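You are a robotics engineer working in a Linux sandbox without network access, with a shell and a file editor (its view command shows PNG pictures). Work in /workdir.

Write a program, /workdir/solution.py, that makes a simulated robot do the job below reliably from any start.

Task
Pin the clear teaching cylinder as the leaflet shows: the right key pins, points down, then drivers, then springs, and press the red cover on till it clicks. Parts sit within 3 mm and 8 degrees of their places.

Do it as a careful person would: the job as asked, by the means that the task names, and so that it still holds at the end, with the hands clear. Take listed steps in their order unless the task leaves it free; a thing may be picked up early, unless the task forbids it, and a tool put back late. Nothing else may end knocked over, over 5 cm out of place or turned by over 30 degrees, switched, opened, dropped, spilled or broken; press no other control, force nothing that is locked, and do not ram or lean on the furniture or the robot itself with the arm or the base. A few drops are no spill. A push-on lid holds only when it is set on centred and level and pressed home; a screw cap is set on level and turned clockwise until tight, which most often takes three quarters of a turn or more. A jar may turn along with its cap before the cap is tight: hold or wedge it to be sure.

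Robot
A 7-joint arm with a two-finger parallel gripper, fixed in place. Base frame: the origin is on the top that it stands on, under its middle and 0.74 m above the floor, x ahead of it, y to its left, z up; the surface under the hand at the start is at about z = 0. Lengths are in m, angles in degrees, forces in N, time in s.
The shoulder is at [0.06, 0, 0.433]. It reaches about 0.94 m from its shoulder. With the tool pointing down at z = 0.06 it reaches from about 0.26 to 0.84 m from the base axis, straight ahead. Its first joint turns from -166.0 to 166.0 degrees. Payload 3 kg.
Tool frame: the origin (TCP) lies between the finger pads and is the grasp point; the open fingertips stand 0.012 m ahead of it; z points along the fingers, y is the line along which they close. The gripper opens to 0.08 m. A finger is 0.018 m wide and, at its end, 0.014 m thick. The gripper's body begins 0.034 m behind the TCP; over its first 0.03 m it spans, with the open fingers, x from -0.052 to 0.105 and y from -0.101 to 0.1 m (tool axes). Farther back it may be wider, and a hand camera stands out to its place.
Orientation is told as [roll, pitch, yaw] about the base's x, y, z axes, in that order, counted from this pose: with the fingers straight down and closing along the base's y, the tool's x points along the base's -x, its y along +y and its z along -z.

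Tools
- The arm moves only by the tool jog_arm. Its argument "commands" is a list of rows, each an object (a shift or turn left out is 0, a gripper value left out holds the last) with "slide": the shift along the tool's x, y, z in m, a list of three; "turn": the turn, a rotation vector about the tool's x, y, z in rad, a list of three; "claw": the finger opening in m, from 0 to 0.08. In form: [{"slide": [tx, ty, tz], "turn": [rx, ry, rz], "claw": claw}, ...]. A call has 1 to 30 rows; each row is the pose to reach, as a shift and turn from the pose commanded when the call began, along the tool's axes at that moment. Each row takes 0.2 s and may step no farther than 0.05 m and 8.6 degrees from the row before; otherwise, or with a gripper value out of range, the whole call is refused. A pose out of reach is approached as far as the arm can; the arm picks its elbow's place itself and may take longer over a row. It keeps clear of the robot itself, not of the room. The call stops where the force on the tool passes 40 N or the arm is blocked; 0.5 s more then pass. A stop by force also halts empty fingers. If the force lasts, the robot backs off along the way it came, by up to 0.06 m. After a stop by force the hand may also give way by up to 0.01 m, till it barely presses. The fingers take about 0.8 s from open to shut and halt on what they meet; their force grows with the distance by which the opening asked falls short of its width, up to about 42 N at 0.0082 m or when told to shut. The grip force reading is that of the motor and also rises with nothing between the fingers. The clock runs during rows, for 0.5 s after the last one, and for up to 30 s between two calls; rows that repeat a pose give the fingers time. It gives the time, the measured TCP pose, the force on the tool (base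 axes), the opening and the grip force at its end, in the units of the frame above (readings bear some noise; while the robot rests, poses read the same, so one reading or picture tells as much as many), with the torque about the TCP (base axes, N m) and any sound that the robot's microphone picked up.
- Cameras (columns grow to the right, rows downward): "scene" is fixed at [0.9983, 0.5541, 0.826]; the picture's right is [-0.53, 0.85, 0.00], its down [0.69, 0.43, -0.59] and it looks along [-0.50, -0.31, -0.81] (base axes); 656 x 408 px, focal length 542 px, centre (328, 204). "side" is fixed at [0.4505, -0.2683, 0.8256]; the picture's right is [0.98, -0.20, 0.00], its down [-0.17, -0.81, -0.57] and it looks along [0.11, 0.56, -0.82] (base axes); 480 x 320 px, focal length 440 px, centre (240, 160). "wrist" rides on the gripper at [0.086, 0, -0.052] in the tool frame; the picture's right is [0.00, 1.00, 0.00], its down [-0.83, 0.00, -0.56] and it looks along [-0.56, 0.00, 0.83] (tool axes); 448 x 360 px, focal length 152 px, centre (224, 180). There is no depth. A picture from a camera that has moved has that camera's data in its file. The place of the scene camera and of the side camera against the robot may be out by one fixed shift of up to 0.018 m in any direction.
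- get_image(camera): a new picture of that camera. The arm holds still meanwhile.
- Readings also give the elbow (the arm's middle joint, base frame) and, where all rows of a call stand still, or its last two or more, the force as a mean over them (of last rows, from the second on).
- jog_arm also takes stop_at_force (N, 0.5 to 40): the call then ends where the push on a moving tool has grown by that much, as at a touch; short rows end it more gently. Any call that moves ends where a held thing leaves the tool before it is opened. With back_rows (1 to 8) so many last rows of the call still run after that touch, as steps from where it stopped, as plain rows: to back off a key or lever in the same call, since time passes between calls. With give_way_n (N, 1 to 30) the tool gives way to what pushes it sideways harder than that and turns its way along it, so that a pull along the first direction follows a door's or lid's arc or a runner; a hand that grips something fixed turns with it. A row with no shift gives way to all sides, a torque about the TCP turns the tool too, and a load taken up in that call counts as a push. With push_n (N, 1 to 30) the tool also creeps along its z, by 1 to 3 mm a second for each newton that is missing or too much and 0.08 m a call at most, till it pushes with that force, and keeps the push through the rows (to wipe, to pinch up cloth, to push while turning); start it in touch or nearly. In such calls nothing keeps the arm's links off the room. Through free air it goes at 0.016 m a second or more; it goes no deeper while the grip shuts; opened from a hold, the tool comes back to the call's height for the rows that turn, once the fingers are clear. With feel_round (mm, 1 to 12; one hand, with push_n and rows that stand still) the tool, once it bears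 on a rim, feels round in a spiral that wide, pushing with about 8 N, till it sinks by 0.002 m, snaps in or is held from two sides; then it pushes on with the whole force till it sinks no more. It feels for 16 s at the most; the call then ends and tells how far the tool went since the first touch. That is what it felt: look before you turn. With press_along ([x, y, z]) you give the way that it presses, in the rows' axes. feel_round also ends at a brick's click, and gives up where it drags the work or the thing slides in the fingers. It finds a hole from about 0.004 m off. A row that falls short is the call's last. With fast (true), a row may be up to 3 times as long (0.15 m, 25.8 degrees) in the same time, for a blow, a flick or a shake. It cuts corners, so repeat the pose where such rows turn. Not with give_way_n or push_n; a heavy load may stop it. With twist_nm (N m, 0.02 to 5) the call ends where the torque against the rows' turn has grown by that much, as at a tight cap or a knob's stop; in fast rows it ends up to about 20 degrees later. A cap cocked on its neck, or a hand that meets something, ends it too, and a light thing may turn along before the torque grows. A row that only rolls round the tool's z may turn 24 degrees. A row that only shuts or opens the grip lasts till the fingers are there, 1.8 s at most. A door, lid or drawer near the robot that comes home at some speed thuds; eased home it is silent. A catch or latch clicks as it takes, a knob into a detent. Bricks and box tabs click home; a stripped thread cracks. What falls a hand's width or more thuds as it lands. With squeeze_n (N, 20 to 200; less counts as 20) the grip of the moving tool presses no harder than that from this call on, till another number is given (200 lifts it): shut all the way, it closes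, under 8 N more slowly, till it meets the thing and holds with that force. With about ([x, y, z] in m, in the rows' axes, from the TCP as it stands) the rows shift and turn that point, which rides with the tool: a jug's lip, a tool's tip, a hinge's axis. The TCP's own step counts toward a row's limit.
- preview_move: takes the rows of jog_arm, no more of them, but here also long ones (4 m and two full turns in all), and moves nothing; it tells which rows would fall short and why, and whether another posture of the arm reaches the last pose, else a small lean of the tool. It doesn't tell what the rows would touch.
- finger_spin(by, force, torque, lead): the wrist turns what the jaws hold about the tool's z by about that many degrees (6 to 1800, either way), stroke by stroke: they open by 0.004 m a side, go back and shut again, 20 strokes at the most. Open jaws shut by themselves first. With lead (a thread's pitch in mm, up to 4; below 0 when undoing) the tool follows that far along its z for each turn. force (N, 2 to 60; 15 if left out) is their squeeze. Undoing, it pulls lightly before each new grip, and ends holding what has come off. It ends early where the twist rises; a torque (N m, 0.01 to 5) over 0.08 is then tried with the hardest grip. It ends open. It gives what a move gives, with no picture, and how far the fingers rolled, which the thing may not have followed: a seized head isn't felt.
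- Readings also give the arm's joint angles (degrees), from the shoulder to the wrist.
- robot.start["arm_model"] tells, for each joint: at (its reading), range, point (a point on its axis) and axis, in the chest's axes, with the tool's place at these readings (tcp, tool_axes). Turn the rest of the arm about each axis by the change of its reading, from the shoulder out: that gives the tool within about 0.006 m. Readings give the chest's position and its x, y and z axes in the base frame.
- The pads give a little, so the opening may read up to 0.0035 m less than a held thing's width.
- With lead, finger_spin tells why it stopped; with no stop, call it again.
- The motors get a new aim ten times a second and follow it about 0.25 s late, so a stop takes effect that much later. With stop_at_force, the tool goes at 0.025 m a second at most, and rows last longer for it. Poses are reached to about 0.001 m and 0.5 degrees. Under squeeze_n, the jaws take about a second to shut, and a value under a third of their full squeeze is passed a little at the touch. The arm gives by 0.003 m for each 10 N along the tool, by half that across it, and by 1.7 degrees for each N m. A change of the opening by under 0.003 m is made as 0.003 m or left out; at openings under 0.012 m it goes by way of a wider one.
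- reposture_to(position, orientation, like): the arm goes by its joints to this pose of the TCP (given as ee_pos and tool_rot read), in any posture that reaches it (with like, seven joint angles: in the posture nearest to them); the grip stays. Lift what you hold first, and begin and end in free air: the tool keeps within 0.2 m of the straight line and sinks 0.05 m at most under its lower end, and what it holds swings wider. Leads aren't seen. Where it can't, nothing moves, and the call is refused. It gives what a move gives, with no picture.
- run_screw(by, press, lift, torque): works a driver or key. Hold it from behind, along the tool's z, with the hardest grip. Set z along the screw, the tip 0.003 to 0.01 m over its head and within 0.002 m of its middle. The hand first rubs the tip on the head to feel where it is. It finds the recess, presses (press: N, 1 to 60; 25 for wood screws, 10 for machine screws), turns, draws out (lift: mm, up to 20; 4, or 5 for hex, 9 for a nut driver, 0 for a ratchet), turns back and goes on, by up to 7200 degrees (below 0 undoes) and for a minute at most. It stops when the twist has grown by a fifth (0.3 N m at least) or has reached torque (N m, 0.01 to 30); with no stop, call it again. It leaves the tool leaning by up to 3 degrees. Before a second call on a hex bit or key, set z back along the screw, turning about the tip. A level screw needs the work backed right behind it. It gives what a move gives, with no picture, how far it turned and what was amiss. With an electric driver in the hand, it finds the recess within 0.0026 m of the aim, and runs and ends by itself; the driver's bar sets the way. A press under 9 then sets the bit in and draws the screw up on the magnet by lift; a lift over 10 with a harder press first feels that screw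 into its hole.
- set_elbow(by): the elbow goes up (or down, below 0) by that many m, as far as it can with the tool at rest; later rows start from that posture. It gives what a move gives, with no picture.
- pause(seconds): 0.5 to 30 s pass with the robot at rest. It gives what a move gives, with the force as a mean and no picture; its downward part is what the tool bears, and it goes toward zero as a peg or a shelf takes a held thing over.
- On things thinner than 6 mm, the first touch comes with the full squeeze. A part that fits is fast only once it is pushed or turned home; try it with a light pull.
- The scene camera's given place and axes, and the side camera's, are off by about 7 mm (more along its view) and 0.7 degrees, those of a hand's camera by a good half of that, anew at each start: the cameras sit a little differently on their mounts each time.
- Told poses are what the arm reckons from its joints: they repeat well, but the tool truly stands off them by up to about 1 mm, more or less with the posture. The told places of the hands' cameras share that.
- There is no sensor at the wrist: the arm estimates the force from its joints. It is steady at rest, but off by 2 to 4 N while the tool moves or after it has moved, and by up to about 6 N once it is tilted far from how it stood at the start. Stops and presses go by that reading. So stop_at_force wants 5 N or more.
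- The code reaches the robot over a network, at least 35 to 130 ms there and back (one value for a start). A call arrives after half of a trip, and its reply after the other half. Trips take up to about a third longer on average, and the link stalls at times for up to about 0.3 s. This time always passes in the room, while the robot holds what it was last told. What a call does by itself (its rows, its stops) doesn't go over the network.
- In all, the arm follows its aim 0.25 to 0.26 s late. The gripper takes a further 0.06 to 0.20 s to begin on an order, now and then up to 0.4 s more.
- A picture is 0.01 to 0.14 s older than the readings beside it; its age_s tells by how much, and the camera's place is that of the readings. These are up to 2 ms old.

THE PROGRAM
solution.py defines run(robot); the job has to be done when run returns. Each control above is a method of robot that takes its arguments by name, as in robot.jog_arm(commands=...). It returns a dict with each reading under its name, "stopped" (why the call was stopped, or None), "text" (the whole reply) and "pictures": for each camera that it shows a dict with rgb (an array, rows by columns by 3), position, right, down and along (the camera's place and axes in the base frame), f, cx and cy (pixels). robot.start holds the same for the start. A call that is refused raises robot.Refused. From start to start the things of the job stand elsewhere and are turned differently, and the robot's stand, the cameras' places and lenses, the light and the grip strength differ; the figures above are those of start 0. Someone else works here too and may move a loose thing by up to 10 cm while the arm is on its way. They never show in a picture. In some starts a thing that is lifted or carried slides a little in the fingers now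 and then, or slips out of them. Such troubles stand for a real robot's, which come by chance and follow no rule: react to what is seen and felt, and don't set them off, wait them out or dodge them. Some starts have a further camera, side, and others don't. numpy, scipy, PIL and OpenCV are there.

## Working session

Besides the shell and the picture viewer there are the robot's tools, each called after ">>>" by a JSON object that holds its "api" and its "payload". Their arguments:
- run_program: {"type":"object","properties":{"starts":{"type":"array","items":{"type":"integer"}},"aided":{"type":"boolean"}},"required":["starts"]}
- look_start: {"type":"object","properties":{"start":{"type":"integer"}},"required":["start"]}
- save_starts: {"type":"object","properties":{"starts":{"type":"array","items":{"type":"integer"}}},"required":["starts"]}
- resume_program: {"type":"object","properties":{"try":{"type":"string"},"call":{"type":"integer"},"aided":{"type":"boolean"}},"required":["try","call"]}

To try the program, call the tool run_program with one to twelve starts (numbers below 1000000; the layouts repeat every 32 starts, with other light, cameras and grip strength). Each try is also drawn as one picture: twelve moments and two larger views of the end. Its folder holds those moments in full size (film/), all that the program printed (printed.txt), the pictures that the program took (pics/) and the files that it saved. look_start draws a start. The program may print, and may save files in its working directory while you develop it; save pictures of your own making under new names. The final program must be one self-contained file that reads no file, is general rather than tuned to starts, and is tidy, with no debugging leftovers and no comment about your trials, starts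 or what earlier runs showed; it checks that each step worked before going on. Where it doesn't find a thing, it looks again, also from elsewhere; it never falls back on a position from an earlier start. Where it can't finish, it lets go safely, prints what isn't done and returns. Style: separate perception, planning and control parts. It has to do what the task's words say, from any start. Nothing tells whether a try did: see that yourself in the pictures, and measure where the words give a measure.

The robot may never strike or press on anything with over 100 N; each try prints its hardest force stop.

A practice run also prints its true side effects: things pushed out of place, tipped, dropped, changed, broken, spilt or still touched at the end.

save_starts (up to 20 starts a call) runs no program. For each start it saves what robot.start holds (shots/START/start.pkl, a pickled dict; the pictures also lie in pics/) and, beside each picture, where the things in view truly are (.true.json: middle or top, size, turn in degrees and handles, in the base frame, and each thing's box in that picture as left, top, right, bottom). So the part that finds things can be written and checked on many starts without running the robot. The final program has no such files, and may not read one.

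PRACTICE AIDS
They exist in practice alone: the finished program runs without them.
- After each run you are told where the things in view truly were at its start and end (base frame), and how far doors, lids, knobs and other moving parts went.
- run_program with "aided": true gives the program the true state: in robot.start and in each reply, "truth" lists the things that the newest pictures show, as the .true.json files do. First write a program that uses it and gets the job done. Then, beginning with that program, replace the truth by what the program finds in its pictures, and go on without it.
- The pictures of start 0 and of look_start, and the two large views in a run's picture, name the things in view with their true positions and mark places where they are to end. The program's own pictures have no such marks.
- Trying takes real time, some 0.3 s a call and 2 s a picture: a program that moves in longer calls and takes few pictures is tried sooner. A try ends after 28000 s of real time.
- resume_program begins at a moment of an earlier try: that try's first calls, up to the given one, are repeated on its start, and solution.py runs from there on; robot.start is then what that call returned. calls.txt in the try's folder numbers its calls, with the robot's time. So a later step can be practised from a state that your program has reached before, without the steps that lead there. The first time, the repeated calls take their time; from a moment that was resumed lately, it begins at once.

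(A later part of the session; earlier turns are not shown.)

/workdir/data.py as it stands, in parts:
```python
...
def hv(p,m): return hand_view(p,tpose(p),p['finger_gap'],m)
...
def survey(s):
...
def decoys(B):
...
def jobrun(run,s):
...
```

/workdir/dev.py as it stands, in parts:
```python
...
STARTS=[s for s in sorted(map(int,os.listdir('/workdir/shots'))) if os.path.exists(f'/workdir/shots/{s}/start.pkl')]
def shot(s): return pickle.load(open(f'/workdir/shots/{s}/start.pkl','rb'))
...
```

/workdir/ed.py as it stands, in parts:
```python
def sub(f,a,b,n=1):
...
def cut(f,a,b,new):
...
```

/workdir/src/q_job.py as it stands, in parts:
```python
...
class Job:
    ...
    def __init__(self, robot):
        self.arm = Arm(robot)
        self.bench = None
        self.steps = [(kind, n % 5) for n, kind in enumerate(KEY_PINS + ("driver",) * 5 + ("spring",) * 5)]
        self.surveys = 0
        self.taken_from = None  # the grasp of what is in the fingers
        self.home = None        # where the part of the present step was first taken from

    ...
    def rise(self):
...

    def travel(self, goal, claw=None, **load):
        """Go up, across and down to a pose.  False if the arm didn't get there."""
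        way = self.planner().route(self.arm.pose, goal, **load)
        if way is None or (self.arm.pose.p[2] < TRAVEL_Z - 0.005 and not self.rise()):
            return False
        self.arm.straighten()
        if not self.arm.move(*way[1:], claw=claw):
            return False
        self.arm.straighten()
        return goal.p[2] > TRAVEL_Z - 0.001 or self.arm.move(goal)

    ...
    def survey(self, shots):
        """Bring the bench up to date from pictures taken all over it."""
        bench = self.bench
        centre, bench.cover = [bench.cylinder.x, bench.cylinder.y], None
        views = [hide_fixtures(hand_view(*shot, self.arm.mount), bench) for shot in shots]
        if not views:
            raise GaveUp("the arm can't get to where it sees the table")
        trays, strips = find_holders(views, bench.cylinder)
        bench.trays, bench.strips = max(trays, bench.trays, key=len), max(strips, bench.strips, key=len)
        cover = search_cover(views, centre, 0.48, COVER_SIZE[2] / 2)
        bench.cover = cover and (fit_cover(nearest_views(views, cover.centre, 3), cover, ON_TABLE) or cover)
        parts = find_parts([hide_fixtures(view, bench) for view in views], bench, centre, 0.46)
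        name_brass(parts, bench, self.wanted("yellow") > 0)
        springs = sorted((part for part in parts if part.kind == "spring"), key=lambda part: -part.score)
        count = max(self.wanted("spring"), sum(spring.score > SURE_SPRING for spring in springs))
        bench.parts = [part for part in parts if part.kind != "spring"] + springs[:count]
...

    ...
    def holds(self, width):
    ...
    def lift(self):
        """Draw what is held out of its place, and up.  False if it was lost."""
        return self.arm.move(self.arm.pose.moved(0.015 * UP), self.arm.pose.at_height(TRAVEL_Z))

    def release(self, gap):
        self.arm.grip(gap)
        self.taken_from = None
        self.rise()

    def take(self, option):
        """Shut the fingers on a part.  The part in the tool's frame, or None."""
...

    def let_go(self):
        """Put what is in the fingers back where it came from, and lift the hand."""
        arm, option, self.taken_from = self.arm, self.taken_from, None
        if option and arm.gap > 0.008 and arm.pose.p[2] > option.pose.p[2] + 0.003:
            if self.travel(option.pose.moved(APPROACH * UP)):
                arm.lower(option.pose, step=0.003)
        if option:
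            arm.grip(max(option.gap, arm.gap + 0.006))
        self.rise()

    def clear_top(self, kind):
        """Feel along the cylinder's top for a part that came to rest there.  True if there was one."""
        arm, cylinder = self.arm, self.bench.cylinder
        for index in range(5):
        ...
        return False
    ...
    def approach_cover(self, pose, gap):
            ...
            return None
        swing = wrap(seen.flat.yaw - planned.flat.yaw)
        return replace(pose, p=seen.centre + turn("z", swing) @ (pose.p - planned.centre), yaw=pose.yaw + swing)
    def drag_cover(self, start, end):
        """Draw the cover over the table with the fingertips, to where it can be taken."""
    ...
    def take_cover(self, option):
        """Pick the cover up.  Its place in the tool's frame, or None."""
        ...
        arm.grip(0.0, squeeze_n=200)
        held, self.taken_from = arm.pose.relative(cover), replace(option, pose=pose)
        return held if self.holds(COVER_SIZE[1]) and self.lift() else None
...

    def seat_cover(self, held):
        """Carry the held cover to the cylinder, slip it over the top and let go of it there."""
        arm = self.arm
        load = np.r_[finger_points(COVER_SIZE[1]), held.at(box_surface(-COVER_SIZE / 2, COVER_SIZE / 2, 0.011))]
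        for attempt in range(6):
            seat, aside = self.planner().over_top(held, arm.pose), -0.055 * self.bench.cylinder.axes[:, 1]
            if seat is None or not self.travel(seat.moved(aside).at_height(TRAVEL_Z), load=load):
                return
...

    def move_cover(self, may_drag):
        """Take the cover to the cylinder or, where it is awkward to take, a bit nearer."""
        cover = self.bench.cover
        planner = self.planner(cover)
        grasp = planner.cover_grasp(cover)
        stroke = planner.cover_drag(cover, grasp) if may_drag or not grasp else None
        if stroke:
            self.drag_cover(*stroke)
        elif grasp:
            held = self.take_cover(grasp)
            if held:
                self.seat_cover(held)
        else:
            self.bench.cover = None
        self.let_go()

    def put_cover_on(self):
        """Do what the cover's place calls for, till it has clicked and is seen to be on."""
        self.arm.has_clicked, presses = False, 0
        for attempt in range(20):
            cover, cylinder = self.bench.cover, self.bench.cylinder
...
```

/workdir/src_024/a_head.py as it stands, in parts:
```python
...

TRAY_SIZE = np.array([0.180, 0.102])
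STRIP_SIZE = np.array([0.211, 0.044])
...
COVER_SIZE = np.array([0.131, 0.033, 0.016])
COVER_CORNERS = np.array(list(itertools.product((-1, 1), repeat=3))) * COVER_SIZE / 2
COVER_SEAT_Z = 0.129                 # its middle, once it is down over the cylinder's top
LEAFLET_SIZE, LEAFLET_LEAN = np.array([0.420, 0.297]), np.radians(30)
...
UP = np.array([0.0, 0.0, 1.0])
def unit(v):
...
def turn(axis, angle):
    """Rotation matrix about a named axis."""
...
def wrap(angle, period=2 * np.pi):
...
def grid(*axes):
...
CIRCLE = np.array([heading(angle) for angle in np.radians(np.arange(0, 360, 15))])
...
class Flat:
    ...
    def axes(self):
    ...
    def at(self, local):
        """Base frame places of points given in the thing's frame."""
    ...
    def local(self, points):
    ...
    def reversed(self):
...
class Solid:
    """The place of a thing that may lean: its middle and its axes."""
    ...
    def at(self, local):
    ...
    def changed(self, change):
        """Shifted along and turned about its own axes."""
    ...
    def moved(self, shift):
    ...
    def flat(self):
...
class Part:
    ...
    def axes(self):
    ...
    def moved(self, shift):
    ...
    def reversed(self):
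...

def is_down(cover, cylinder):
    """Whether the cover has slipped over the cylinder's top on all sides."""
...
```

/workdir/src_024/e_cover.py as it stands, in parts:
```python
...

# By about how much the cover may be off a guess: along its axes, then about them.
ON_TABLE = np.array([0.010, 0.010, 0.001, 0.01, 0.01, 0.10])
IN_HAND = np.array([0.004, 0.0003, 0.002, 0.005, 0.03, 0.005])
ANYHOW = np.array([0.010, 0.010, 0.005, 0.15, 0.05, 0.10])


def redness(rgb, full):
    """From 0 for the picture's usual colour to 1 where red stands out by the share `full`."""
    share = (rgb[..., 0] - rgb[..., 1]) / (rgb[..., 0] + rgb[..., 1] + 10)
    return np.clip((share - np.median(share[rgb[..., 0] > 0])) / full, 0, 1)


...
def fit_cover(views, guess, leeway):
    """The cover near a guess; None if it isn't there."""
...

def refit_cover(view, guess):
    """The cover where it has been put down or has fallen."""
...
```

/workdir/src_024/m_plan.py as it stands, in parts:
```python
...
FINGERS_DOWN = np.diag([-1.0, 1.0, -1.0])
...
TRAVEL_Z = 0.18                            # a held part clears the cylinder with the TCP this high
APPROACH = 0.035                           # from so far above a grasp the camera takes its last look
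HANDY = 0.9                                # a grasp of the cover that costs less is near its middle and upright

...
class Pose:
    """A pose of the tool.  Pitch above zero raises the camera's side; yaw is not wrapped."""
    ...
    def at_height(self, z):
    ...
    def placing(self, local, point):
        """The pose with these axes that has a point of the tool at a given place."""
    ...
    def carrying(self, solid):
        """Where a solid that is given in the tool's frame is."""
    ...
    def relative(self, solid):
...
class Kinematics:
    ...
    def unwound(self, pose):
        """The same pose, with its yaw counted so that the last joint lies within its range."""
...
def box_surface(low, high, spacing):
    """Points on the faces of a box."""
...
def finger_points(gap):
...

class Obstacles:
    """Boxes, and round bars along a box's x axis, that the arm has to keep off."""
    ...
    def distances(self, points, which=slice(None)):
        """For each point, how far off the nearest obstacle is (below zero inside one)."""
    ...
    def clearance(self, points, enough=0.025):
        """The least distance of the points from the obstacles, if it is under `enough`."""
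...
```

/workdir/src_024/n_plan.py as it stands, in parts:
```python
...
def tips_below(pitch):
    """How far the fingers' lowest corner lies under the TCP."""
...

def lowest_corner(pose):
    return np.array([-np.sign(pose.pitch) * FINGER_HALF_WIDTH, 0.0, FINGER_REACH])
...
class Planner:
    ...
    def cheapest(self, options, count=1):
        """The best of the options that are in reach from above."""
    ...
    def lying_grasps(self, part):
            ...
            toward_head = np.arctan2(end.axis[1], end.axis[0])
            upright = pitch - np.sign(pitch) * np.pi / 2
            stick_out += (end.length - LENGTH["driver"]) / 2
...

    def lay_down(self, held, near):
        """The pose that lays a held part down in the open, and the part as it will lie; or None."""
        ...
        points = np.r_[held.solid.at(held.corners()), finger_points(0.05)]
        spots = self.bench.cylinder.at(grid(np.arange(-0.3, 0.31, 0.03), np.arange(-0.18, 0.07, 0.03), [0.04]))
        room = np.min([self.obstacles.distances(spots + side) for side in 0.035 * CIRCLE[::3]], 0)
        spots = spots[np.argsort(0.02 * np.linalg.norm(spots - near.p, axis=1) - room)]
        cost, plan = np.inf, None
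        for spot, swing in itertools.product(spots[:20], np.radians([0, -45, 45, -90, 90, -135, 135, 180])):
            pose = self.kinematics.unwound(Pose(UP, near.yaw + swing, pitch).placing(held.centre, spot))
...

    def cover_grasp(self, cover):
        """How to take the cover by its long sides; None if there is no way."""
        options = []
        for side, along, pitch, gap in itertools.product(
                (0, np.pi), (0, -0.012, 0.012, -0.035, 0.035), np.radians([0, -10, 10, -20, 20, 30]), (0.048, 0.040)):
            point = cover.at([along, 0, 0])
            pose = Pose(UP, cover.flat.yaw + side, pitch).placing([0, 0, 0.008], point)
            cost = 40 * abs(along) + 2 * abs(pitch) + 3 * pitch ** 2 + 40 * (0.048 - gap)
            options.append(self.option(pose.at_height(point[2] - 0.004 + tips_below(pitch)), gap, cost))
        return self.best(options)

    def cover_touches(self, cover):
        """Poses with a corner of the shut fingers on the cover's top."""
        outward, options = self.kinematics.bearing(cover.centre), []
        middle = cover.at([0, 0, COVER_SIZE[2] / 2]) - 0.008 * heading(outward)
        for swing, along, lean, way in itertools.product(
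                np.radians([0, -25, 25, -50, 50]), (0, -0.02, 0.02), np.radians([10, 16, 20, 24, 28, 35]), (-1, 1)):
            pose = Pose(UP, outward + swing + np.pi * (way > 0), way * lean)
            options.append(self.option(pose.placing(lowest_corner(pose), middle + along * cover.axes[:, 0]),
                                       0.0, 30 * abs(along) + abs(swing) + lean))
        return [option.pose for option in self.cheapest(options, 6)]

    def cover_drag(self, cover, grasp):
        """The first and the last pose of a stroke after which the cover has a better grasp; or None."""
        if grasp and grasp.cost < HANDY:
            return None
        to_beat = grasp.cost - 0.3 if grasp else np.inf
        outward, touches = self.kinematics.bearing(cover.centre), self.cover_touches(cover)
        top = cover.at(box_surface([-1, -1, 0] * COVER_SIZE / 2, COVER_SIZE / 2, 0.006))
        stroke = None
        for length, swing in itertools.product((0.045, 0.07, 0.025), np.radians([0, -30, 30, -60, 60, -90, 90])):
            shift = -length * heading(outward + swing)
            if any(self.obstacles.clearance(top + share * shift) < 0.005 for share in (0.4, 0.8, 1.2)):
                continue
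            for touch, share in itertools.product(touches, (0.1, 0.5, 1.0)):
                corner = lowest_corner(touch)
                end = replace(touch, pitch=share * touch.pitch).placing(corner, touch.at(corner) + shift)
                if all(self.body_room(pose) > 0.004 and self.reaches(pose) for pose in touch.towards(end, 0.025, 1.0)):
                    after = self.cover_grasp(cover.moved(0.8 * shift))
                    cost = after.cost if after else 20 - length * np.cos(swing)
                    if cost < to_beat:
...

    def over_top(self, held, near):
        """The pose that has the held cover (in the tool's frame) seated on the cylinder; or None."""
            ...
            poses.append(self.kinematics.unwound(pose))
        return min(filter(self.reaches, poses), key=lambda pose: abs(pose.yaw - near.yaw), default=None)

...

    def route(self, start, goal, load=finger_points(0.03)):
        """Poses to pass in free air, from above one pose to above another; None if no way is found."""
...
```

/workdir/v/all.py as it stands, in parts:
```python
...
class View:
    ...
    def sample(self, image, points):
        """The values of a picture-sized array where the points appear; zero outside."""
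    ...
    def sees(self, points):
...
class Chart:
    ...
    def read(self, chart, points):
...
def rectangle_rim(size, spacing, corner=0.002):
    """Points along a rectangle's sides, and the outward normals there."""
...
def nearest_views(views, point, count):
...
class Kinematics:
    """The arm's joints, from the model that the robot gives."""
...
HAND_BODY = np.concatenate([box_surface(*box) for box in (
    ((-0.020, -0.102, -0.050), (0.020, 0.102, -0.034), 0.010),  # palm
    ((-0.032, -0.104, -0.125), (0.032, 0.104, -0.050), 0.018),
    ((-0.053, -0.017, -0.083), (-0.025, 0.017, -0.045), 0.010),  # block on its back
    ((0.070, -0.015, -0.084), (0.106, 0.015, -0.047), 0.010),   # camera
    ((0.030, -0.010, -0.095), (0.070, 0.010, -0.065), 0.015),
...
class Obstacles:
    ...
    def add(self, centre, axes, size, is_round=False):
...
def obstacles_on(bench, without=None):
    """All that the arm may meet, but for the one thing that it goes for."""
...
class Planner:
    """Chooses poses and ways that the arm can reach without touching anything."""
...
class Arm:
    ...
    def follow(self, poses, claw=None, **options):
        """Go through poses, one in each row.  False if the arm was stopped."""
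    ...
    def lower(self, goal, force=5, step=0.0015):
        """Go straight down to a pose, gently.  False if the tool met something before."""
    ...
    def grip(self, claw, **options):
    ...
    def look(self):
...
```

View /workdir/v/o.png

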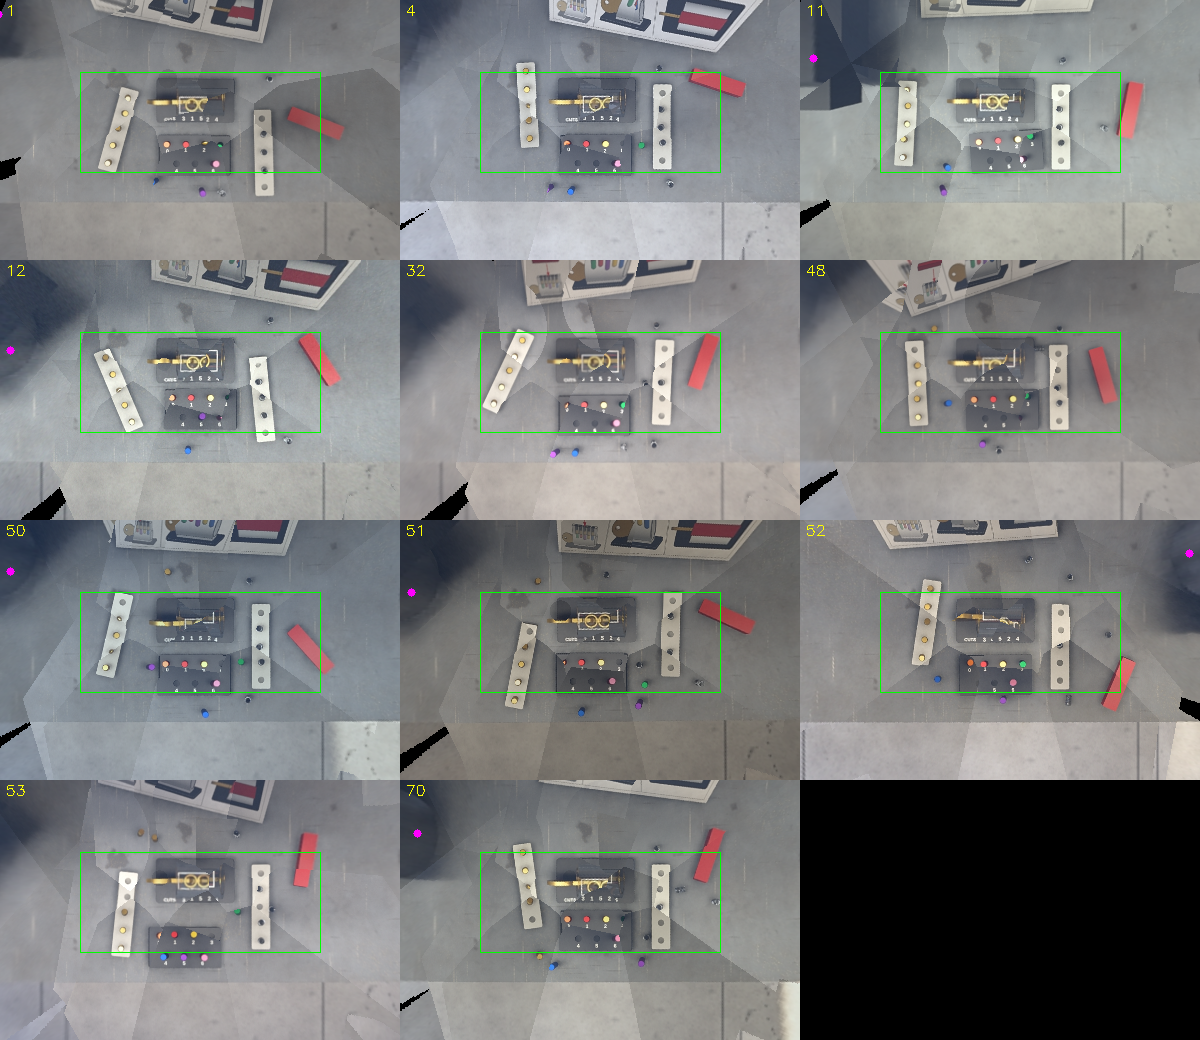

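```bash
cd /workdir; cat ed.py; python3 - <<'E'
from ed import *
A='src/a_head.py'
sub(A,"""COVER_SEAT_Z = 0.129 ""","""COVER_WALL = 0.0035
COVER_SEAT_Z = 0.129 """)
sub(A,"""TRAY_SIZE = np""","""TABLE_EDGE_Y = -0.25

TRAY_SIZE = np""")
sub(A,"""def is_down(cover, cylinder):""",'''# The cover's frame: x runs along it, z out of its closed face.

def extent(cover, direction):
    """How wide the cover is along a direction."""
    return np.abs(direction @ cover.axes) @ COVER_SIZE


def is_face_up(cover):
    return cover.axes[2, 2] > 0.7


def stands_on_end(cover):
    return abs(cover.axes[2, 0]) > 0.7


def rolled(cover, angle):
    return cover.changed(np.array([0, 0, 0, angle, 0, 0]))


def settled(cover):
    """The cover as it would rest on the bare table, on the side that is lowest now."""
    index = np.abs(cover.axes[2]).argmax()
    top = cover.axes[:, index] * np.sign(cover.axes[2, index])
    righting = Rotation.from_rotvec(unit(np.cross(top, UP) + 1e-12) * np.arccos(min(top[2], 1.0)))
    return Solid(np.r_[cover.centre[:2], COVER_SIZE[index] / 2], righting.as_matrix() @ cover.axes)


def is_down(cover, cylinder):''')
Ec='src/e_cover.py'
cut(Ec,"# By about how much the cover may be off","def redness",'''# By about how much the cover may be off a guess: along its axes, then about them.
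ANYHOW = np.array([0.010, 0.010, 0.005, 0.15, 0.05, 0.10])


def leeway_against(cover, normal, slide, spin):
    """The same for a cover that bears on a flat face, on which it may only slide and spin."""
    bearing = np.abs(normal @ cover.axes).round()
    return np.r_[slide * (1 - 0.9 * bearing), spin * (0.1 + 0.9 * bearing)]


''')
s=open(Ec).read();s=s[:s.index('def refit_cover')]+'''def fit_on_table(views, guess):
    """The cover on the bare table: as guessed, or else rolled on to its next side."""
    covers = (fit_cover(views, cover, leeway_against(cover, UP, 0.010, 0.10))
              for cover in (guess, settled(rolled(guess, np.pi / 2))))
    return next(filter(None, covers), None)


def fit_in_hand(view, guess, pose):
    """The held cover, as it may have slid or tipped in the fingers."""
    return (fit_cover([view], guess, leeway_against(guess, pose.axes[:, 1], 0.003, 0.04))
            or fit_cover([view], guess, ANYHOW))


def hollowness(view, cover, side):
    """How much one of the cover's broad faces darkens or brightens just inside its rim."""
    rim, normals = rectangle_rim(COVER_SIZE, 0.003, 0.008)
    wall, inside = (cover.at(rim - share * COVER_WALL * normals + side * COVER_SIZE[2] / 2 * UP) for share in (0.5, 1.6))
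    steps = np.log((view.sample(view.rgb, wall)[:, 0] + 5) / (view.sample(view.rgb, inside)[:, 0] + 5))
    return np.median(np.r_[np.abs(steps[view.sees(wall) & view.sees(inside)]), 0.0])


def refit_cover(view, guess):
    """The cover where it has been put down or has fallen, with its closed face told from its hollow."""
    is_on_table = guess.centre[2] < settled(guess).centre[2] + 0.002
    cover = (is_on_table and fit_on_table([view], guess)) or fit_cover([view], guess, ANYHOW)
    facing = cover and unit(view.origin - cover.centre) @ cover.axes[:, 2]
    if cover and abs(facing) > 0.4 and (hollowness(view, cover, np.sign(facing)) > 0.1) == (facing > 0):
        return rolled(cover, np.pi)
    return cover


'''
open(Ec,'w').write(s)
N='src/n_plan.py'
sub(N,'''    def lay_down(self, held, near):''','''    def open_spots(self, near, radius):
        """Points over the table with the most room round them, the better the nearer to a pose."""
        spots = self.bench.cylinder.at(grid(np.arange(-0.3, 0.31, 0.03), np.arange(-0.18, 0.07, 0.03), [0.04]))
        room = np.min([self.obstacles.distances(spots + side) for side in radius * CIRCLE[::3]], 0)
        return spots[np.argsort(0.02 * np.linalg.norm(spots - near.p, axis=1) - room)]

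    def lay_down(self, held, near):''')
cut(N,"        spots = self.bench.cylinder.at(grid(np.arange(-0.3, 0.31, 0.03), np.arange(-0.18, 0.07, 0.03), [0.04]))\n        room = np.min([self.obstacles.distances(spots + side) for side in 0.035","        cost, plan = np.inf, None","")
sub(N,"for spot, swing in itertools.product(spots[:20], np.radians([0, -45, 45, -90, 90, -135, 135, 180])):","for spot, swing in itertools.product(self.open_spots(near, 0.035)[:20], SWINGS):")
sub('src/m_plan.py',"HANDY = 0.9 ","SWINGS = np.radians([0, -45, 45, -90, 90, -135, 135, 180])\nHANDY = 0.9 ")
cut(N,"    def cover_grasp(self, cover):","    def cover_touches",'''    def cover_grasp(self, cover):
        """How to take the lying cover by its long sides; None if there is no way."""
        options, width = [], extent(settled(cover), cover.flat.axes[:, 1])
        for side, along, pitch, play in itertools.product(
                (0, np.pi), (0, -0.012, 0.012, -0.035, 0.035), np.radians([0, -10, 10, -20, 20, 30]), (0.015, 0.007)):
            point = cover.at([along, 0, 0])
            pose = Pose(UP, cover.flat.yaw + side, pitch).placing([0, 0, 0.008], point)
            cost = 40 * abs(along) + 2 * abs(pitch) + 3 * pitch ** 2 + 40 * (0.015 - play)
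            options.append(self.option(pose.at_height(point[2] - 0.004 + tips_below(pitch)), width + play, cost))
        return self.best(options)

    def turning_grasps(self, cover):
        """Ways to take the cover by an end, at a slant, for a quarter turn of the hand.

        That turn stands a lying cover on its end, and lays a standing one face up.
        """
        stands, options = stands_on_end(cover), []
        top, ends = (cover.axes[:, 2], [UP]) if stands else (UP, [cover.axes[:, 0], -cover.axes[:, 0]])
        for end, slant in itertools.product(ends, np.radians([45, 37, 30, -22, -28])):
            point = cover.centre + (COVER_SIZE[0] / 2 - 0.016) * end
            point += (tips_below(slant) + 0.002 - extent(cover, top) / 2) * top
            lean, pitch = (top, quarter_turned(slant)) if stands else (end, slant)
            pose = Pose(point, np.arctan2(lean[1], lean[0]) + np.pi * (pitch < 0), pitch)
            options.append(self.option(pose, extent(cover, pose.axes[:, 1]) + 0.015, abs(slant - np.pi / 4) / 2))
        return options

    def next_cost(self, cover):
        """What the next grasp costs once the cover is set down; on its end, it may face either way."""
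        if is_face_up(cover):
            grasps = [self.cover_grasp(cover)]
        else:
            grasps = [self.best(self.turning_grasps(rolled(cover, angle))) for angle in (0, np.pi)]
        return max(grasp.cost if grasp else np.inf for grasp in grasps)

    def cover_place(self, cover, grasp, pitch):
        """Where to set the cover down, with the hand at that pitch, so that the work can go on; or None."""
        held = grasp.pose.relative(cover)
        turned, options = settled(replace(grasp.pose, pitch=pitch).carrying(held)), []
        for spot, swing in itertools.product(self.open_spots(grasp.pose, 0.05)[:40], SWINGS):
            place = Solid(np.r_[spot[:2], turned.centre[2]], turn("z", swing) @ turned.axes)
            outline = place.at(box_surface(-COVER_SIZE / 2, COVER_SIZE / 2, 0.011))
            column = np.concatenate([outline * [1, 1, 0] + z * UP for z in (0.015, 0.08)])
            if (self.obstacles.clearance(column) > 0.012
                    and self.bench.cylinder.local(outline)[:, 1].min() > TABLE_EDGE_Y + 0.04):
                options.append(self.option(self.bringing(held, place), grasp.gap, 0.1 * abs(swing)))
        best, to_beat = None, np.inf
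        for option in self.cheapest(options, 40):
            place = option.pose.carrying(held)
            cost = option.cost + self.next_cost(place)
            if cost < to_beat and self.route(grasp.pose, option.pose, cover_load(held)):
                best, to_beat = place, cost
            if to_beat < HANDY:
                break
        return best

    def cover_turn(self, cover):
        """A grasp and a place that bring a cover that isn't face up one step on; or None."""
        is_level = np.abs(cover.axes[2]).max() > 0.995
        turns = self.cheapest(self.turning_grasps(cover), 4) if is_level else []
        shift = None if stands_on_end(cover) else self.cover_grasp(cover)
        for grasp in filter(None, turns + [shift]):
            place = self.cover_place(cover, grasp, grasp.pose.pitch if grasp is shift else quarter_turned(grasp.pose.pitch))
            if place:
                return grasp, place
        return None

''')
sub(N,"""        to_beat = grasp.cost - 0.3 if grasp else np.inf
""","""        to_beat, cover = grasp.cost - 0.3 if grasp else np.inf, Solid(cover.centre, cover.flat.axes)
""")
cut(N,"    def over_top(self, held, near):","        return min(filter(self.reaches, poses)",'''    def bringing(self, held, place):
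        """The pose that has a held solid (in the tool's frame) at a place."""
        roll, pitch, yaw = Rotation.from_matrix(place.axes @ held.axes.T @ FINGERS_DOWN).as_euler("xyz")
        return self.kinematics.unwound(Pose(UP, yaw, pitch, roll).placing(held.centre, place.centre))

    def over_top(self, held, near):
        """The pose that has the held cover seated on the cylinder; or None."""
        cylinder = self.bench.cylinder
        poses = [self.bringing(held, Solid(cylinder.at([0, 0, COVER_SEAT_Z]), place.axes))
                 for place in (cylinder, cylinder.reversed())]
''')
sub(N,"load=finger_points(0.03)):","load=SMALL_LOAD):")
sub(N,"upright = pitch - np.sign(pitch) * np.pi / 2","upright = quarter_turned(pitch)")
sub(N,"def lowest_corner(pose):",'''def quarter_turned(pitch):
    return pitch - np.sign(pitch) * np.pi / 2


def lowest_corner(pose):''')
sub('src/m_plan.py',"class Obstacles:",'''SMALL_LOAD = finger_points(0.03)


def cover_load(held):
    """Points, in the tool's frame, on the held cover and the fingers."""
    return np.r_[finger_points(COVER_SIZE[1]), held.at(box_surface(-COVER_SIZE / 2, COVER_SIZE / 2, 0.011))]


class Obstacles:''')
Q='src/q_job.py'
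sub(Q,"""        self.home = None        # where""","""        self.load = SMALL_LOAD  # points on the fingers and on what they hold
        self.home = None        # where""")
sub(Q,"def travel(self, goal, claw=None, **load):","def travel(self, goal, claw=None):")
sub(Q,"route(self.arm.pose, goal, **load)","route(self.arm.pose, goal, self.load)")
sub(Q,"(fit_cover(nearest_views(views, cover.centre, 3), cover, ON_TABLE) or cover)","(fit_on_table(nearest_views(views, cover.centre, 3), cover) or cover)")
sub(Q,"""        self.arm.grip(gap)
        self.taken_from = None
""","""        self.arm.grip(gap)
        self.taken_from, self.load = None, SMALL_LOAD
""")
cut(Q,"    def let_go(self):","    def clear_top",'''    def let_go(self):
        """Put what is in the fingers back where it came from, and lift the hand."""
        arm, option = self.arm, self.taken_from
        if option is None:
            self.rise()
            return
        arm.follow([arm.pose])  # fingers that have just lost their hold are still shutting
        if arm.gap > 0.008 and arm.pose.p[2] > option.pose.p[2] + 0.003:
            if self.travel(option.pose.moved(APPROACH * UP)):
                arm.lower(option.pose, step=0.003)
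        self.release(max(option.gap, arm.gap + 0.006))

''')
sub(Q,"swing = wrap(seen.flat.yaw - planned.flat.yaw)","swing = Rotation.from_matrix(seen.axes @ planned.axes.T).as_rotvec()[2]")
cut(Q,"        held, self.taken_from = arm.pose.relative(cover)","    def seat_cover",'''        held = arm.pose.relative(cover)
        self.taken_from, self.load = replace(option, pose=pose), cover_load(held)
        return held if self.holds(extent(settled(cover), turn("z", pose.yaw)[:, 1])) and self.lift() else None

    def see_held_cover(self, held, view):
        """The cover in the tool's frame, as a view shows it."""
        seen = fit_in_hand(view, self.arm.pose.carrying(held), self.arm.pose)
        return self.arm.pose.relative(seen) if seen else held

    def set_cover_down(self, held, place):
        """Carry the held cover to a place on the table and let go of it there."""
        arm, planner, width = self.arm, self.planner(), self.arm.gap
        if self.travel(planner.bringing(held, place).moved(APPROACH * UP)) and self.holds(width):
            pose = planner.bringing(self.see_held_cover(held, arm.look()), place)
            arm.lower(pose.moved(0.006 * UP), force=8, step=0.004)
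            arm.lower(pose.moved(-0.001 * UP), force=6, step=0.001)
            self.release(width + 0.015)
            self.bench.cover = place

''')
sub(Q,"        load = np.r_[finger_points(COVER_SIZE[1]), held.at(box_surface(-COVER_SIZE / 2, COVER_SIZE / 2, 0.011))]\n","")
sub(Q,".at_height(TRAVEL_Z), load=load)",".at_height(TRAVEL_Z))")
cut(Q,"    def move_cover(self, may_drag):","    def put_cover_on",'''    def move_cover(self, may_drag):
        """Take the cover to the cylinder; or turn it if it isn't face up; or draw it nearer if it is hard to take."""
        cover = self.bench.cover
        planner = self.planner(cover)
        grasp, place = (planner.cover_grasp(cover), None) if is_face_up(cover) else planner.cover_turn(cover) or (None, None)
        stroke = planner.cover_drag(cover, grasp) if not grasp or (may_drag and not place) else None
        if stroke:
            self.drag_cover(*stroke)
        elif grasp:
            held = self.take_cover(grasp)
            if held and place:
                self.set_cover_down(held, place)
            elif held:
                self.seat_cover(held)
        else:
            self.bench.cover = None
        self.let_go()

''')
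sub(Q,"for attempt in range(20):","for attempt in range(30):")
E
./build.sh body.py; grep -n "ON_TABLE\|IN_HAND" src/*; cat dev.py | head -20; cat t80.py | head -30
```

```text
def sub(f,a,b,n=1):
    f='/workdir/src/'+f if '/' not in f else f
    s=open(f).read();assert s.count(a)>=1,(f,a);open(f,'w').write(s.replace(a,b,n))
def cut(f,a,b,new):
    f='/workdir/src/'+f if '/' not in f else f
    s=open(f).read();i=s.index(a);j=s.index(b,i) if b else len(s);open(f,'w').write(s[:i]+new+s[j:])
import glob,os,pickle,json,sys,types
src=''.join(open(f).read() for f in sorted(glob.glob('/workdir/src/*.py')))
exec(compile(src,'/workdir/v/all.py','exec'))
open('/workdir/v/all.py','w').write(src)
from mont import mont
np.set_printoptions(precision=4,suppress=True,linewidth=160)
STARTS=[s for s in sorted(map(int,os.listdir('/workdir/shots'))) if os.path.exists(f'/workdir/shots/{s}/start.pkl')]
def shot(s): return pickle.load(open(f'/workdir/shots/{s}/start.pkl','rb'))
def truth(s):
    T={}
    for f in glob.glob(f'/workdir/shots/{s}/pics/*.true.json'):
        for t in json.load(open(f))['things']: T[(t['name'],tuple(t['centre']))]=t
    return list(T.values())
def load(run):
    d=glob.glob(f'/workdir/runs/{run:03d}_*')[0] if isinstance(run,int) else run
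    L,extra=pickle.load(open(d+'/log.pkl','rb'))
    for p in L: p['rgb']=cv2.imdecode(np.frombuffer(p['rgb'],np.uint8),1)
    return L,extra
from data import *
import glob
for d in sorted(glob.glob('runs/01[79]_start*')+glob.glob('runs/024_*')):
    run,s=d[5:8],int(d.split('start')[1])
    B,L,m=jobrun(run,s)
    G=[];prev=-9
    for i,p in enumerate(L):
        if p['cam']=='wrist' and ('tour' in p['tag'] or 'circle' in p['tag']):
            if i-prev>1: G.append([])
            G[-1].append(p);prev=i
    o=[]
    for g in G[:4]:
        T=[t for p in g for t in (p['truth'] or []) if 'cover' in t['name']]
        B.cover=None;V=[hide_fixtures(hv(p,m),B) for p in g]
        c=search_cover(V,[B.cylinder.x,B.cylinder.y],.48,.008)
        if not T or c is None: o.append(str((len(T),c is not None)));continue
        t=T[-1];e=lambda c:'-' if c is None else '%.1f/%.1f'%(np.hypot(*(c.centre-t['centre'])[:2])*1e3,np.degrees(wrap(c.flat.yaw-np.radians(t['yaw']),np.pi)))
        o.append(e(c)+' '+' '.join(e(fit_cover(nearest_views(V,c.centre,n),c,ON_TABLE)) for n in (1,3)))
    print(run,s,' | '.join(o))
```

```bash
cd /workdir; python3 - <<'E'
from ed import *
cut('a_head.py','def extent(cover, direction):','def is_face_up','''def extent(cover, direction):
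    """The cover's size along that of its axes which is nearest to a direction."""
    return COVER_SIZE[np.abs(direction @ cover.axes).argmax()]


''')
sub('n_plan.py',"extent(settled(cover), cover.flat.axes[:, 1])","extent(cover, cover.flat.axes[:, 1])")
sub('q_job.py','extent(settled(cover), turn("z", pose.yaw)[:, 1])','extent(cover, pose.axes[:, 1])')
sub('e_cover.py','settled(guess).centre[2] + 0.002','extent(guess, UP) / 2 + 0.002')
E
cat > t85.py <<'E'
from data import *
import glob
H={0:[],180:[]}
for d in sorted(glob.glob('runs/01[79]_start*')+glob.glob('runs/02[45]_*')):
    run,s=d[5:8],int(d.split('start')[1])
    try: B,L,m=jobrun(run,s)
    except Exception as e: continue
    for p in L:
        T=[t for t in p['truth'] or [] if 'cover' in t['name']]
        if p['cam']!='wrist' or not T or not(p['tag'].endswith('approach_cover') or p['tag'].endswith('find_cover')): continue
        t=T[0];v=hv(p,m)
        g=Solid(np.array(t['centre'])+[.001,-.001,0],turn('z',np.radians(t['yaw']+1)))
        c=refit_cover(v,g)
        if c is None: print(run,s,p['call'],'none',t['centre'],t['tilt']);continue
        f=unit(v.origin-c.centre)@c.axes[:,2]
        h=hollowness(v,c,np.sign(f));H[180 if t['tilt']>90 else 0].append(round(float(h),3))
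        if is_face_up(c)!=(t['tilt']<90) or abs(f)<.45: print(run,s,p['call'],'wrong?',f,h,t['tilt'],p['tag'][-15:])
print(H)
E
python3 t85.py
```

```text
019 15 304 none [0.778, -0.2, 0.008] 0
{0: [0.02, 0.028, 0.029, 0.019, 0.018, 0.032, 0.033, 0.018, 0.03, 0.035, 0.026, 0.027, 0.011, 0.027, 0.016, 0.012, 0.038, 0.034, 0.023, 0.041, 0.041, 0.035, 0.023, 0.022, 0.027, 0.018, 0.038, 0.022, 0.014, 0.023, 0.028, 0.022, 0.026, 0.029, 0.021, 0.023, 0.024, 0.025, 0.013, 0.014, 0.024, 0.027, 0.028, 0.022, 0.031, 0.021, 0.013, 0.069, 0.014, 0.026, 0.029, 0.025, 0.023, 0.029, 0.029, 0.021, 0.021, 0.02, 0.016, 0.034, 0.036, 0.02, 0.032, 0.029, 0.033, 0.017, 0.052, 0.02, 0.028, 0.027, 0.018, 0.031, 0.028, 0.021, 0.017, 0.017, 0.034, 0.037, 0.016, 0.024, 0.028, 0.019, 0.012, 0.017, 0.018, 0.039, 0.014, 0.028, 0.015, 0.021, 0.025, 0.02, 0.036, 0.037, 0.012, 0.024, 0.027], 180: [0.15, 0.223, 0.145, 0.236, 0.159, 0.239, 0.145, 0.249, 0.181, 0.227, 0.18, 0.256, 0.153, 0.233, 0.145]}
```

```bash
cd /workdir; cat > t86.py <<'E'
from data import *
B,L,m=jobrun('025',51);n=0
for p in L:
    T=[t for t in p['truth'] or [] if 'cover' in t['name']]
    if p['cam']!='wrist' or not T or not p['tag'].endswith('approach_cover') or n>3: continue
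    t=T[0];v=hv(p,m);n+=1
    c=refit_cover(v,Solid(np.array(t['centre']),turn('z',np.radians(t['yaw']))))
    s=np.sign(c.axes[2,2]);rim,nm=rectangle_rim(COVER_SIZE,.003,.008)
    for side in np.unique(nm,axis=0):
        k=(nm==side).all(1)
        print(t['tilt'],side[:2],[int(np.median(v.sample(v.rgb,c.at(rim[k]-d*nm[k]+s*.008*UP))[:,0])) for d in np.arange(-.001,.010,.0005)])
B,L,m=jobrun('019',15)
p=[p for p in L if p['call']==304][0];v=hv(p,m);print(p['tag'],p['ee_pos'],p['tool_rot'])
cv2.imwrite('v/o.png',cv2.resize(p['rgb'],None,fx=1.5,fy=1.5)[...,::-1])
E
python3 t86.py
```

```text
0 [-1.  0.] [82, 83, 106, 115, 114, 114, 115, 115, 113, 113, 114, 114, 114, 113, 113, 112, 113, 114, 112, 113, 112, 113]
0 [ 0. -1.] [99, 109, 121, 132, 141, 146, 147, 148, 148, 149, 148, 148, 148, 149, 149, 149, 149, 149, 149, 148, 148, 147]
0 [0. 1.] [88, 96, 107, 119, 127, 131, 132, 132, 132, 131, 131, 132, 132, 132, 133, 133, 133, 133, 134, 135, 135, 135]
0 [1. 0.] [136, 138, 141, 143, 145, 147, 149, 151, 152, 155, 156, 158, 159, 161, 161, 161, 161, 161, 161, 161, 161, 161]
180 [-1.  0.] [72, 74, 88, 101, 101, 102, 102, 98, 82, 75, 76, 78, 80, 83, 83, 84, 85, 88, 88, 87, 89, 91]
180 [ 0. -1.] [90, 98, 106, 113, 121, 127, 128, 121, 102, 92, 89, 95, 97, 98, 100, 102, 104, 105, 106, 108, 111, 113]
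180 [0. 1.] [95, 103, 107, 111, 118, 123, 125, 121, 106, 93, 79, 84, 93, 95, 96, 96, 97, 98, 100, 101, 104, 107]
180 [1. 0.] [131, 134, 138, 138, 139, 139, 140, 137, 128, 120, 112, 104, 97, 91, 85, 81, 76, 75, 75, 74, 74, 73]
180 [-1.  0.] [78, 83, 107, 120, 122, 122, 120, 105, 91, 88, 88, 89, 89, 90, 91, 93, 95, 97, 100, 101, 101, 101]
180 [ 0. -1.] [88, 95, 104, 111, 119, 123, 125, 118, 101, 89, 94, 99, 100, 101, 102, 104, 105, 106, 107, 109, 112, 114]
180 [0. 1.] [89, 99, 103, 115, 123, 126, 126, 118, 95, 84, 81, 84, 85, 86, 88, 89, 90, 91, 94, 97, 100, 103]
180 [1. 0.] [135, 139, 143, 146, 149, 151, 151, 151, 151, 132, 113, 94, 80, 78, 76, 74, 73, 71, 69, 68, 68, 68]
180 [-1.  0.] [68, 72, 93, 106, 109, 110, 111, 101, 82, 78, 77, 79, 80, 80, 83, 84, 86, 89, 91, 93, 93, 93]
180 [ 0. -1.] [85, 92, 101, 111, 118, 123, 125, 114, 93, 85, 91, 95, 97, 98, 98, 98, 100, 103, 105, 107, 109, 111]
180 [0. 1.] [84, 91, 97, 109, 117, 118, 118, 112, 91, 84, 77, 81, 84, 85, 85, 87, 89, 90, 91, 94, 97, 99]
180 [1. 0.] [130, 134, 138, 142, 146, 149, 151, 153, 140, 119, 98, 80, 77, 75, 73, 71, 70, 68, 66, 66, 67, 67]
put_cover_on/find_cover [0.5141, -0.2136, 0.2002] [0.1, 0.0, -0.1]
```

View /workdir/v/o.png

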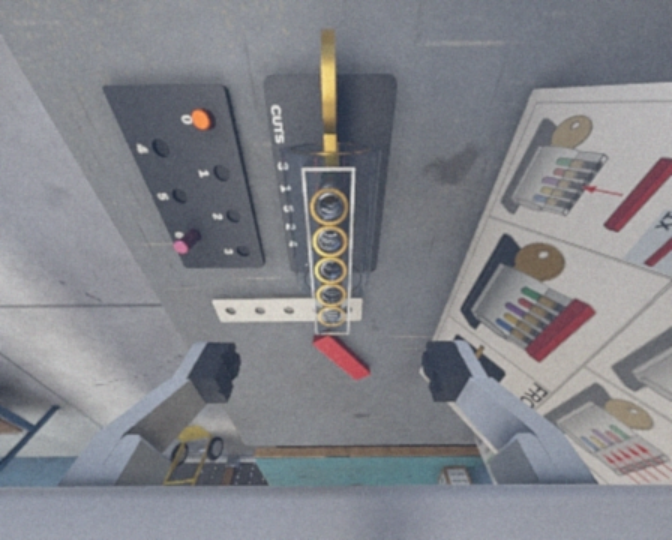

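```bash
cd /workdir; python3 - <<'E'
from ed import *
sub('a_head.py','COVER_WALL = 0.0035','COVER_WALL = 0.003')
sub('e_cover.py','for share in (0.5, 1.6))','for share in (0.6, 1.5))')
E
python3 t85.py | tail -1 | python3 -c "
import sys;H=eval(sys.stdin.read());print(sorted(H[0])[-6:],sorted(H[180]))"
cat > t87.py <<'E'
from data import *
import time
rng=np.random.default_rng(int(sys.argv[1]))
def f(c):
    k=np.abs(c.axes[2]).argmax();l=B.cylinder.local(c.centre)
    return '%s(%.2f %.2f)'%(['end','side','up' if c.axes[2,2]>0 else 'down'][k],l[0],l[1])
for s in [s for s in C if s in F and s in STARTS][int(sys.argv[1])::2]:
    B,_,_=survey(s);B.parts=decoys(B);K=Kinematics(shot(s));c0=B.cover
    for ang in (np.pi,np.pi/2):
        while True:
            c=settled(rolled(Solid(c0.centre+np.r_[rng.normal(0,.02,2),0],turn('z',rng.normal(0,.4))@c0.axes),ang))
            B.cover=None
            if obstacles_on(B).clearance(c.at(box_surface(-COVER_SIZE/2,COVER_SIZE/2,.01))*[1,1,0]+.009*UP)>.005: break
        B.cover=c;o=[f(c)];t=time.time()
        for i in range(6):
            P=Planner(K,B,B.cover)
            if is_face_up(B.cover): g=P.cover_grasp(B.cover);o.append('cost %.2f'%g.cost);break
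            r=P.cover_turn(B.cover)
            if r is None:
                d=P.cover_drag(B.cover,None)
                if d is None: o.append('STUCK');break
                B.cover=B.cover.moved((d[1].p-d[0].p)*[.8,.8,0]);o.append('drag');continue
            g,pl=r;pose=P.bringing(g.pose.relative(B.cover),pl)
            own=Obstacles();own.add(B.cover.centre,B.cover.axes,COVER_SIZE)
            B.cover=pl;o.append('[%.0f>%.0f sw%.0f c%.1f own%.0f]'%(*np.degrees([g.pose.pitch,pose.pitch,pose.yaw-g.pose.yaw]),g.cost,1e3*own.clearance(g.pose.at(HAND_BODY))));o.append(f(pl))
        print(s,*o,'%.0fs'%(time.time()-t),flush=True)
E
(python3 t87.py 0 > v/a.txt 2>&1 & python3 t87.py 1 > v/b.txt 2>&1; wait); cat v/a.txt v/b.txt
```

```text
[0.033, 0.033, 0.033, 0.033, 0.038, 0.054] [0.064, 0.074, 0.075, 0.078, 0.081, 0.089, 0.101, 0.108, 0.264, 0.266, 0.266, 0.282, 0.284, 0.285, 0.288]
1 down(0.28 -0.06) [-20>-20 sw0 c1.6 own25] down(0.30 0.03) [-22>68 sw0 c0.8 own25] end(-0.30 -0.06) [-45>45 sw-90 c0.4 own23] up(-0.30 -0.12) cost 0.03 14s
1 side(0.28 -0.07) [-20>-20 sw0 c1.5 own19] side(0.27 0.03) [-22>68 sw0 c0.8 own13] end(-0.30 0.03) [62>-28 sw-0 c0.7 own25] up(-0.27 -0.06) cost 0.04 11s
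13 down(0.31 -0.06) [-22>68 sw0 c1.6 own25] end(-0.30 -0.18) [-45>45 sw90 c0.4 own23] up(0.24 -0.12) cost 0.47 7s
13 side(0.28 -0.01) [-10>-10 sw0 c0.4 own23] side(0.24 -0.12) [30>-60 sw-90 c0.6 own13] end(-0.30 -0.18) [-45>45 sw90 c0.0 own23] up(0.24 -0.06) cost 0.05 9s
15 down(0.24 0.01) [-22>68 sw0 c1.0 own25] end(-0.30 0.03) [-53>37 sw90 c0.1 own25] up(0.27 -0.03) cost 0.03 3s
15 side(0.27 0.04) [0>0 sw-0 c0.0 own25] side(0.30 0.06) [45>-45 sw135 c1.0 own11] end(0.21 -0.06) [68>-22 sw0 c0.6 own25] up(0.27 0.06) cost 0.02 10s
17 down(0.25 -0.11) [30>-60 sw45 c0.4 own25] end(0.24 -0.18) [-45>45 sw-315 c0.2 own23] up(0.30 -0.09) cost 0.02 4s
17 side(0.25 -0.13) [0>0 sw-0 c0.0 own25] side(0.27 -0.06) [0>0 sw-0 c0.0 own25] side(0.27 -0.06) [0>0 sw0 c0.0 own25] side(0.27 -0.06) [0>0 sw-0 c0.0 own25] side(0.27 -0.06) [0>0 sw0 c0.0 own25] side(0.27 -0.06) [0>0 sw-0 c0.0 own25] side(0.27 -0.06) 60s
21 down(0.24 0.05) drag drag [30>-60 sw135 c0.5 own25] end(-0.30 -0.06) [68>-22 sw45 c0.6 own25] up(-0.27 -0.12) cost 0.04 23s
21 side(0.24 0.06) drag [-10>-10 sw45 c0.5 own23] side(-0.30 -0.12) [-22>68 sw-135 c0.9 own13] end(-0.30 -0.18) [-45>45 sw0 c0.0 own23] up(-0.27 -0.06) cost 0.03 12s
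4 down(0.29 0.04) drag [-10>-10 sw0 c0.4 own25] down(-0.24 -0.18) [37>-53 sw-0 c0.3 own25] end(-0.27 -0.18) [-45>45 sw-315 c0.2 own23] up(-0.30 -0.15) cost 0.02 18s
4 side(0.27 0.05) [-10>-10 sw0 c3.4 own23] side(0.27 -0.15) [-22>68 sw0 c0.8 own13] end(-0.24 -0.18) [-45>45 sw-90 c0.1 own23] up(-0.24 -0.18) cost 0.00 17s
10 down(0.24 -0.12) [0>0 sw0 c0.0 own25] down(0.27 -0.09) [30>-60 sw-45 c0.4 own25] end(0.21 0.00) [62>-28 sw-0 c0.6 own25] up(0.30 0.06) cost 0.01 5s
10 side(0.22 -0.09) [0>-0 sw0 c0.0 own25] side(0.24 -0.06) [37>-53 sw0 c0.4 own12] end(-0.30 -0.15) [68>-22 sw-0 c0.6 own25] up(0.30 -0.09) cost 0.44 4s
14 down(0.25 -0.11) [37>-53 sw0 c0.3 own25] end(0.24 -0.03) [68>-22 sw0 c0.6 own25] up(0.27 0.06) cost 0.02 2s
14 side(0.25 -0.13) [37>-53 sw0 c0.3 own12] end(-0.30 -0.15) [68>-22 sw45 c0.6 own25] up(0.30 -0.09) cost 0.45 3s
16 down(0.23 -0.03) [37>-53 sw-45 c0.3 own25] end(-0.30 -0.18) [68>-22 sw45 c0.6 own25] up(-0.27 -0.12) cost 0.03 3s
16 side(0.25 -0.04) [37>-53 sw0 c0.4 own12] end(-0.30 -0.18) [68>-22 sw-45 c0.6 own25] up(0.27 0.03) cost 0.46 4s
20 down(0.31 -0.15) [37>-53 sw45 c0.3 own25] end(0.27 -0.18) [68>-22 sw90 c0.6 own25] up(0.30 -0.15) cost 0.03 4s
20 side(0.30 -0.18) [37>-53 sw-0 c0.3 own12] end(0.21 -0.15) [-45>45 sw-45 c0.1 own23] up(0.30 -0.15) cost 0.01 10s
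38 down(0.26 0.06) [37>-53 sw135 c0.4 own25] end(-0.27 -0.12) [68>-22 sw0 c0.6 own25] up(0.30 -0.12) cost 0.44 3s
38 side(0.31 0.04) [37>-53 sw135 c0.4 own12] end(0.21 -0.03) [68>-22 sw0 c0.6 own25] up(0.24 0.06) cost 0.04 3s
8 down(0.30 0.05) [-22>68 sw90 c1.3 own25] end(-0.30 -0.00) [-45>45 sw-180 c0.0 own23] up(0.27 0.03) cost 1.07 21s
8 side(0.23 0.05) [0>-0 sw0 c0.0 own25] side(0.24 0.00) [-22>68 sw0 c0.9 own13] end(-0.30 -0.00) [-53>37 sw90 c0.1 own25] up(0.27 0.00) cost 0.95 24s
```

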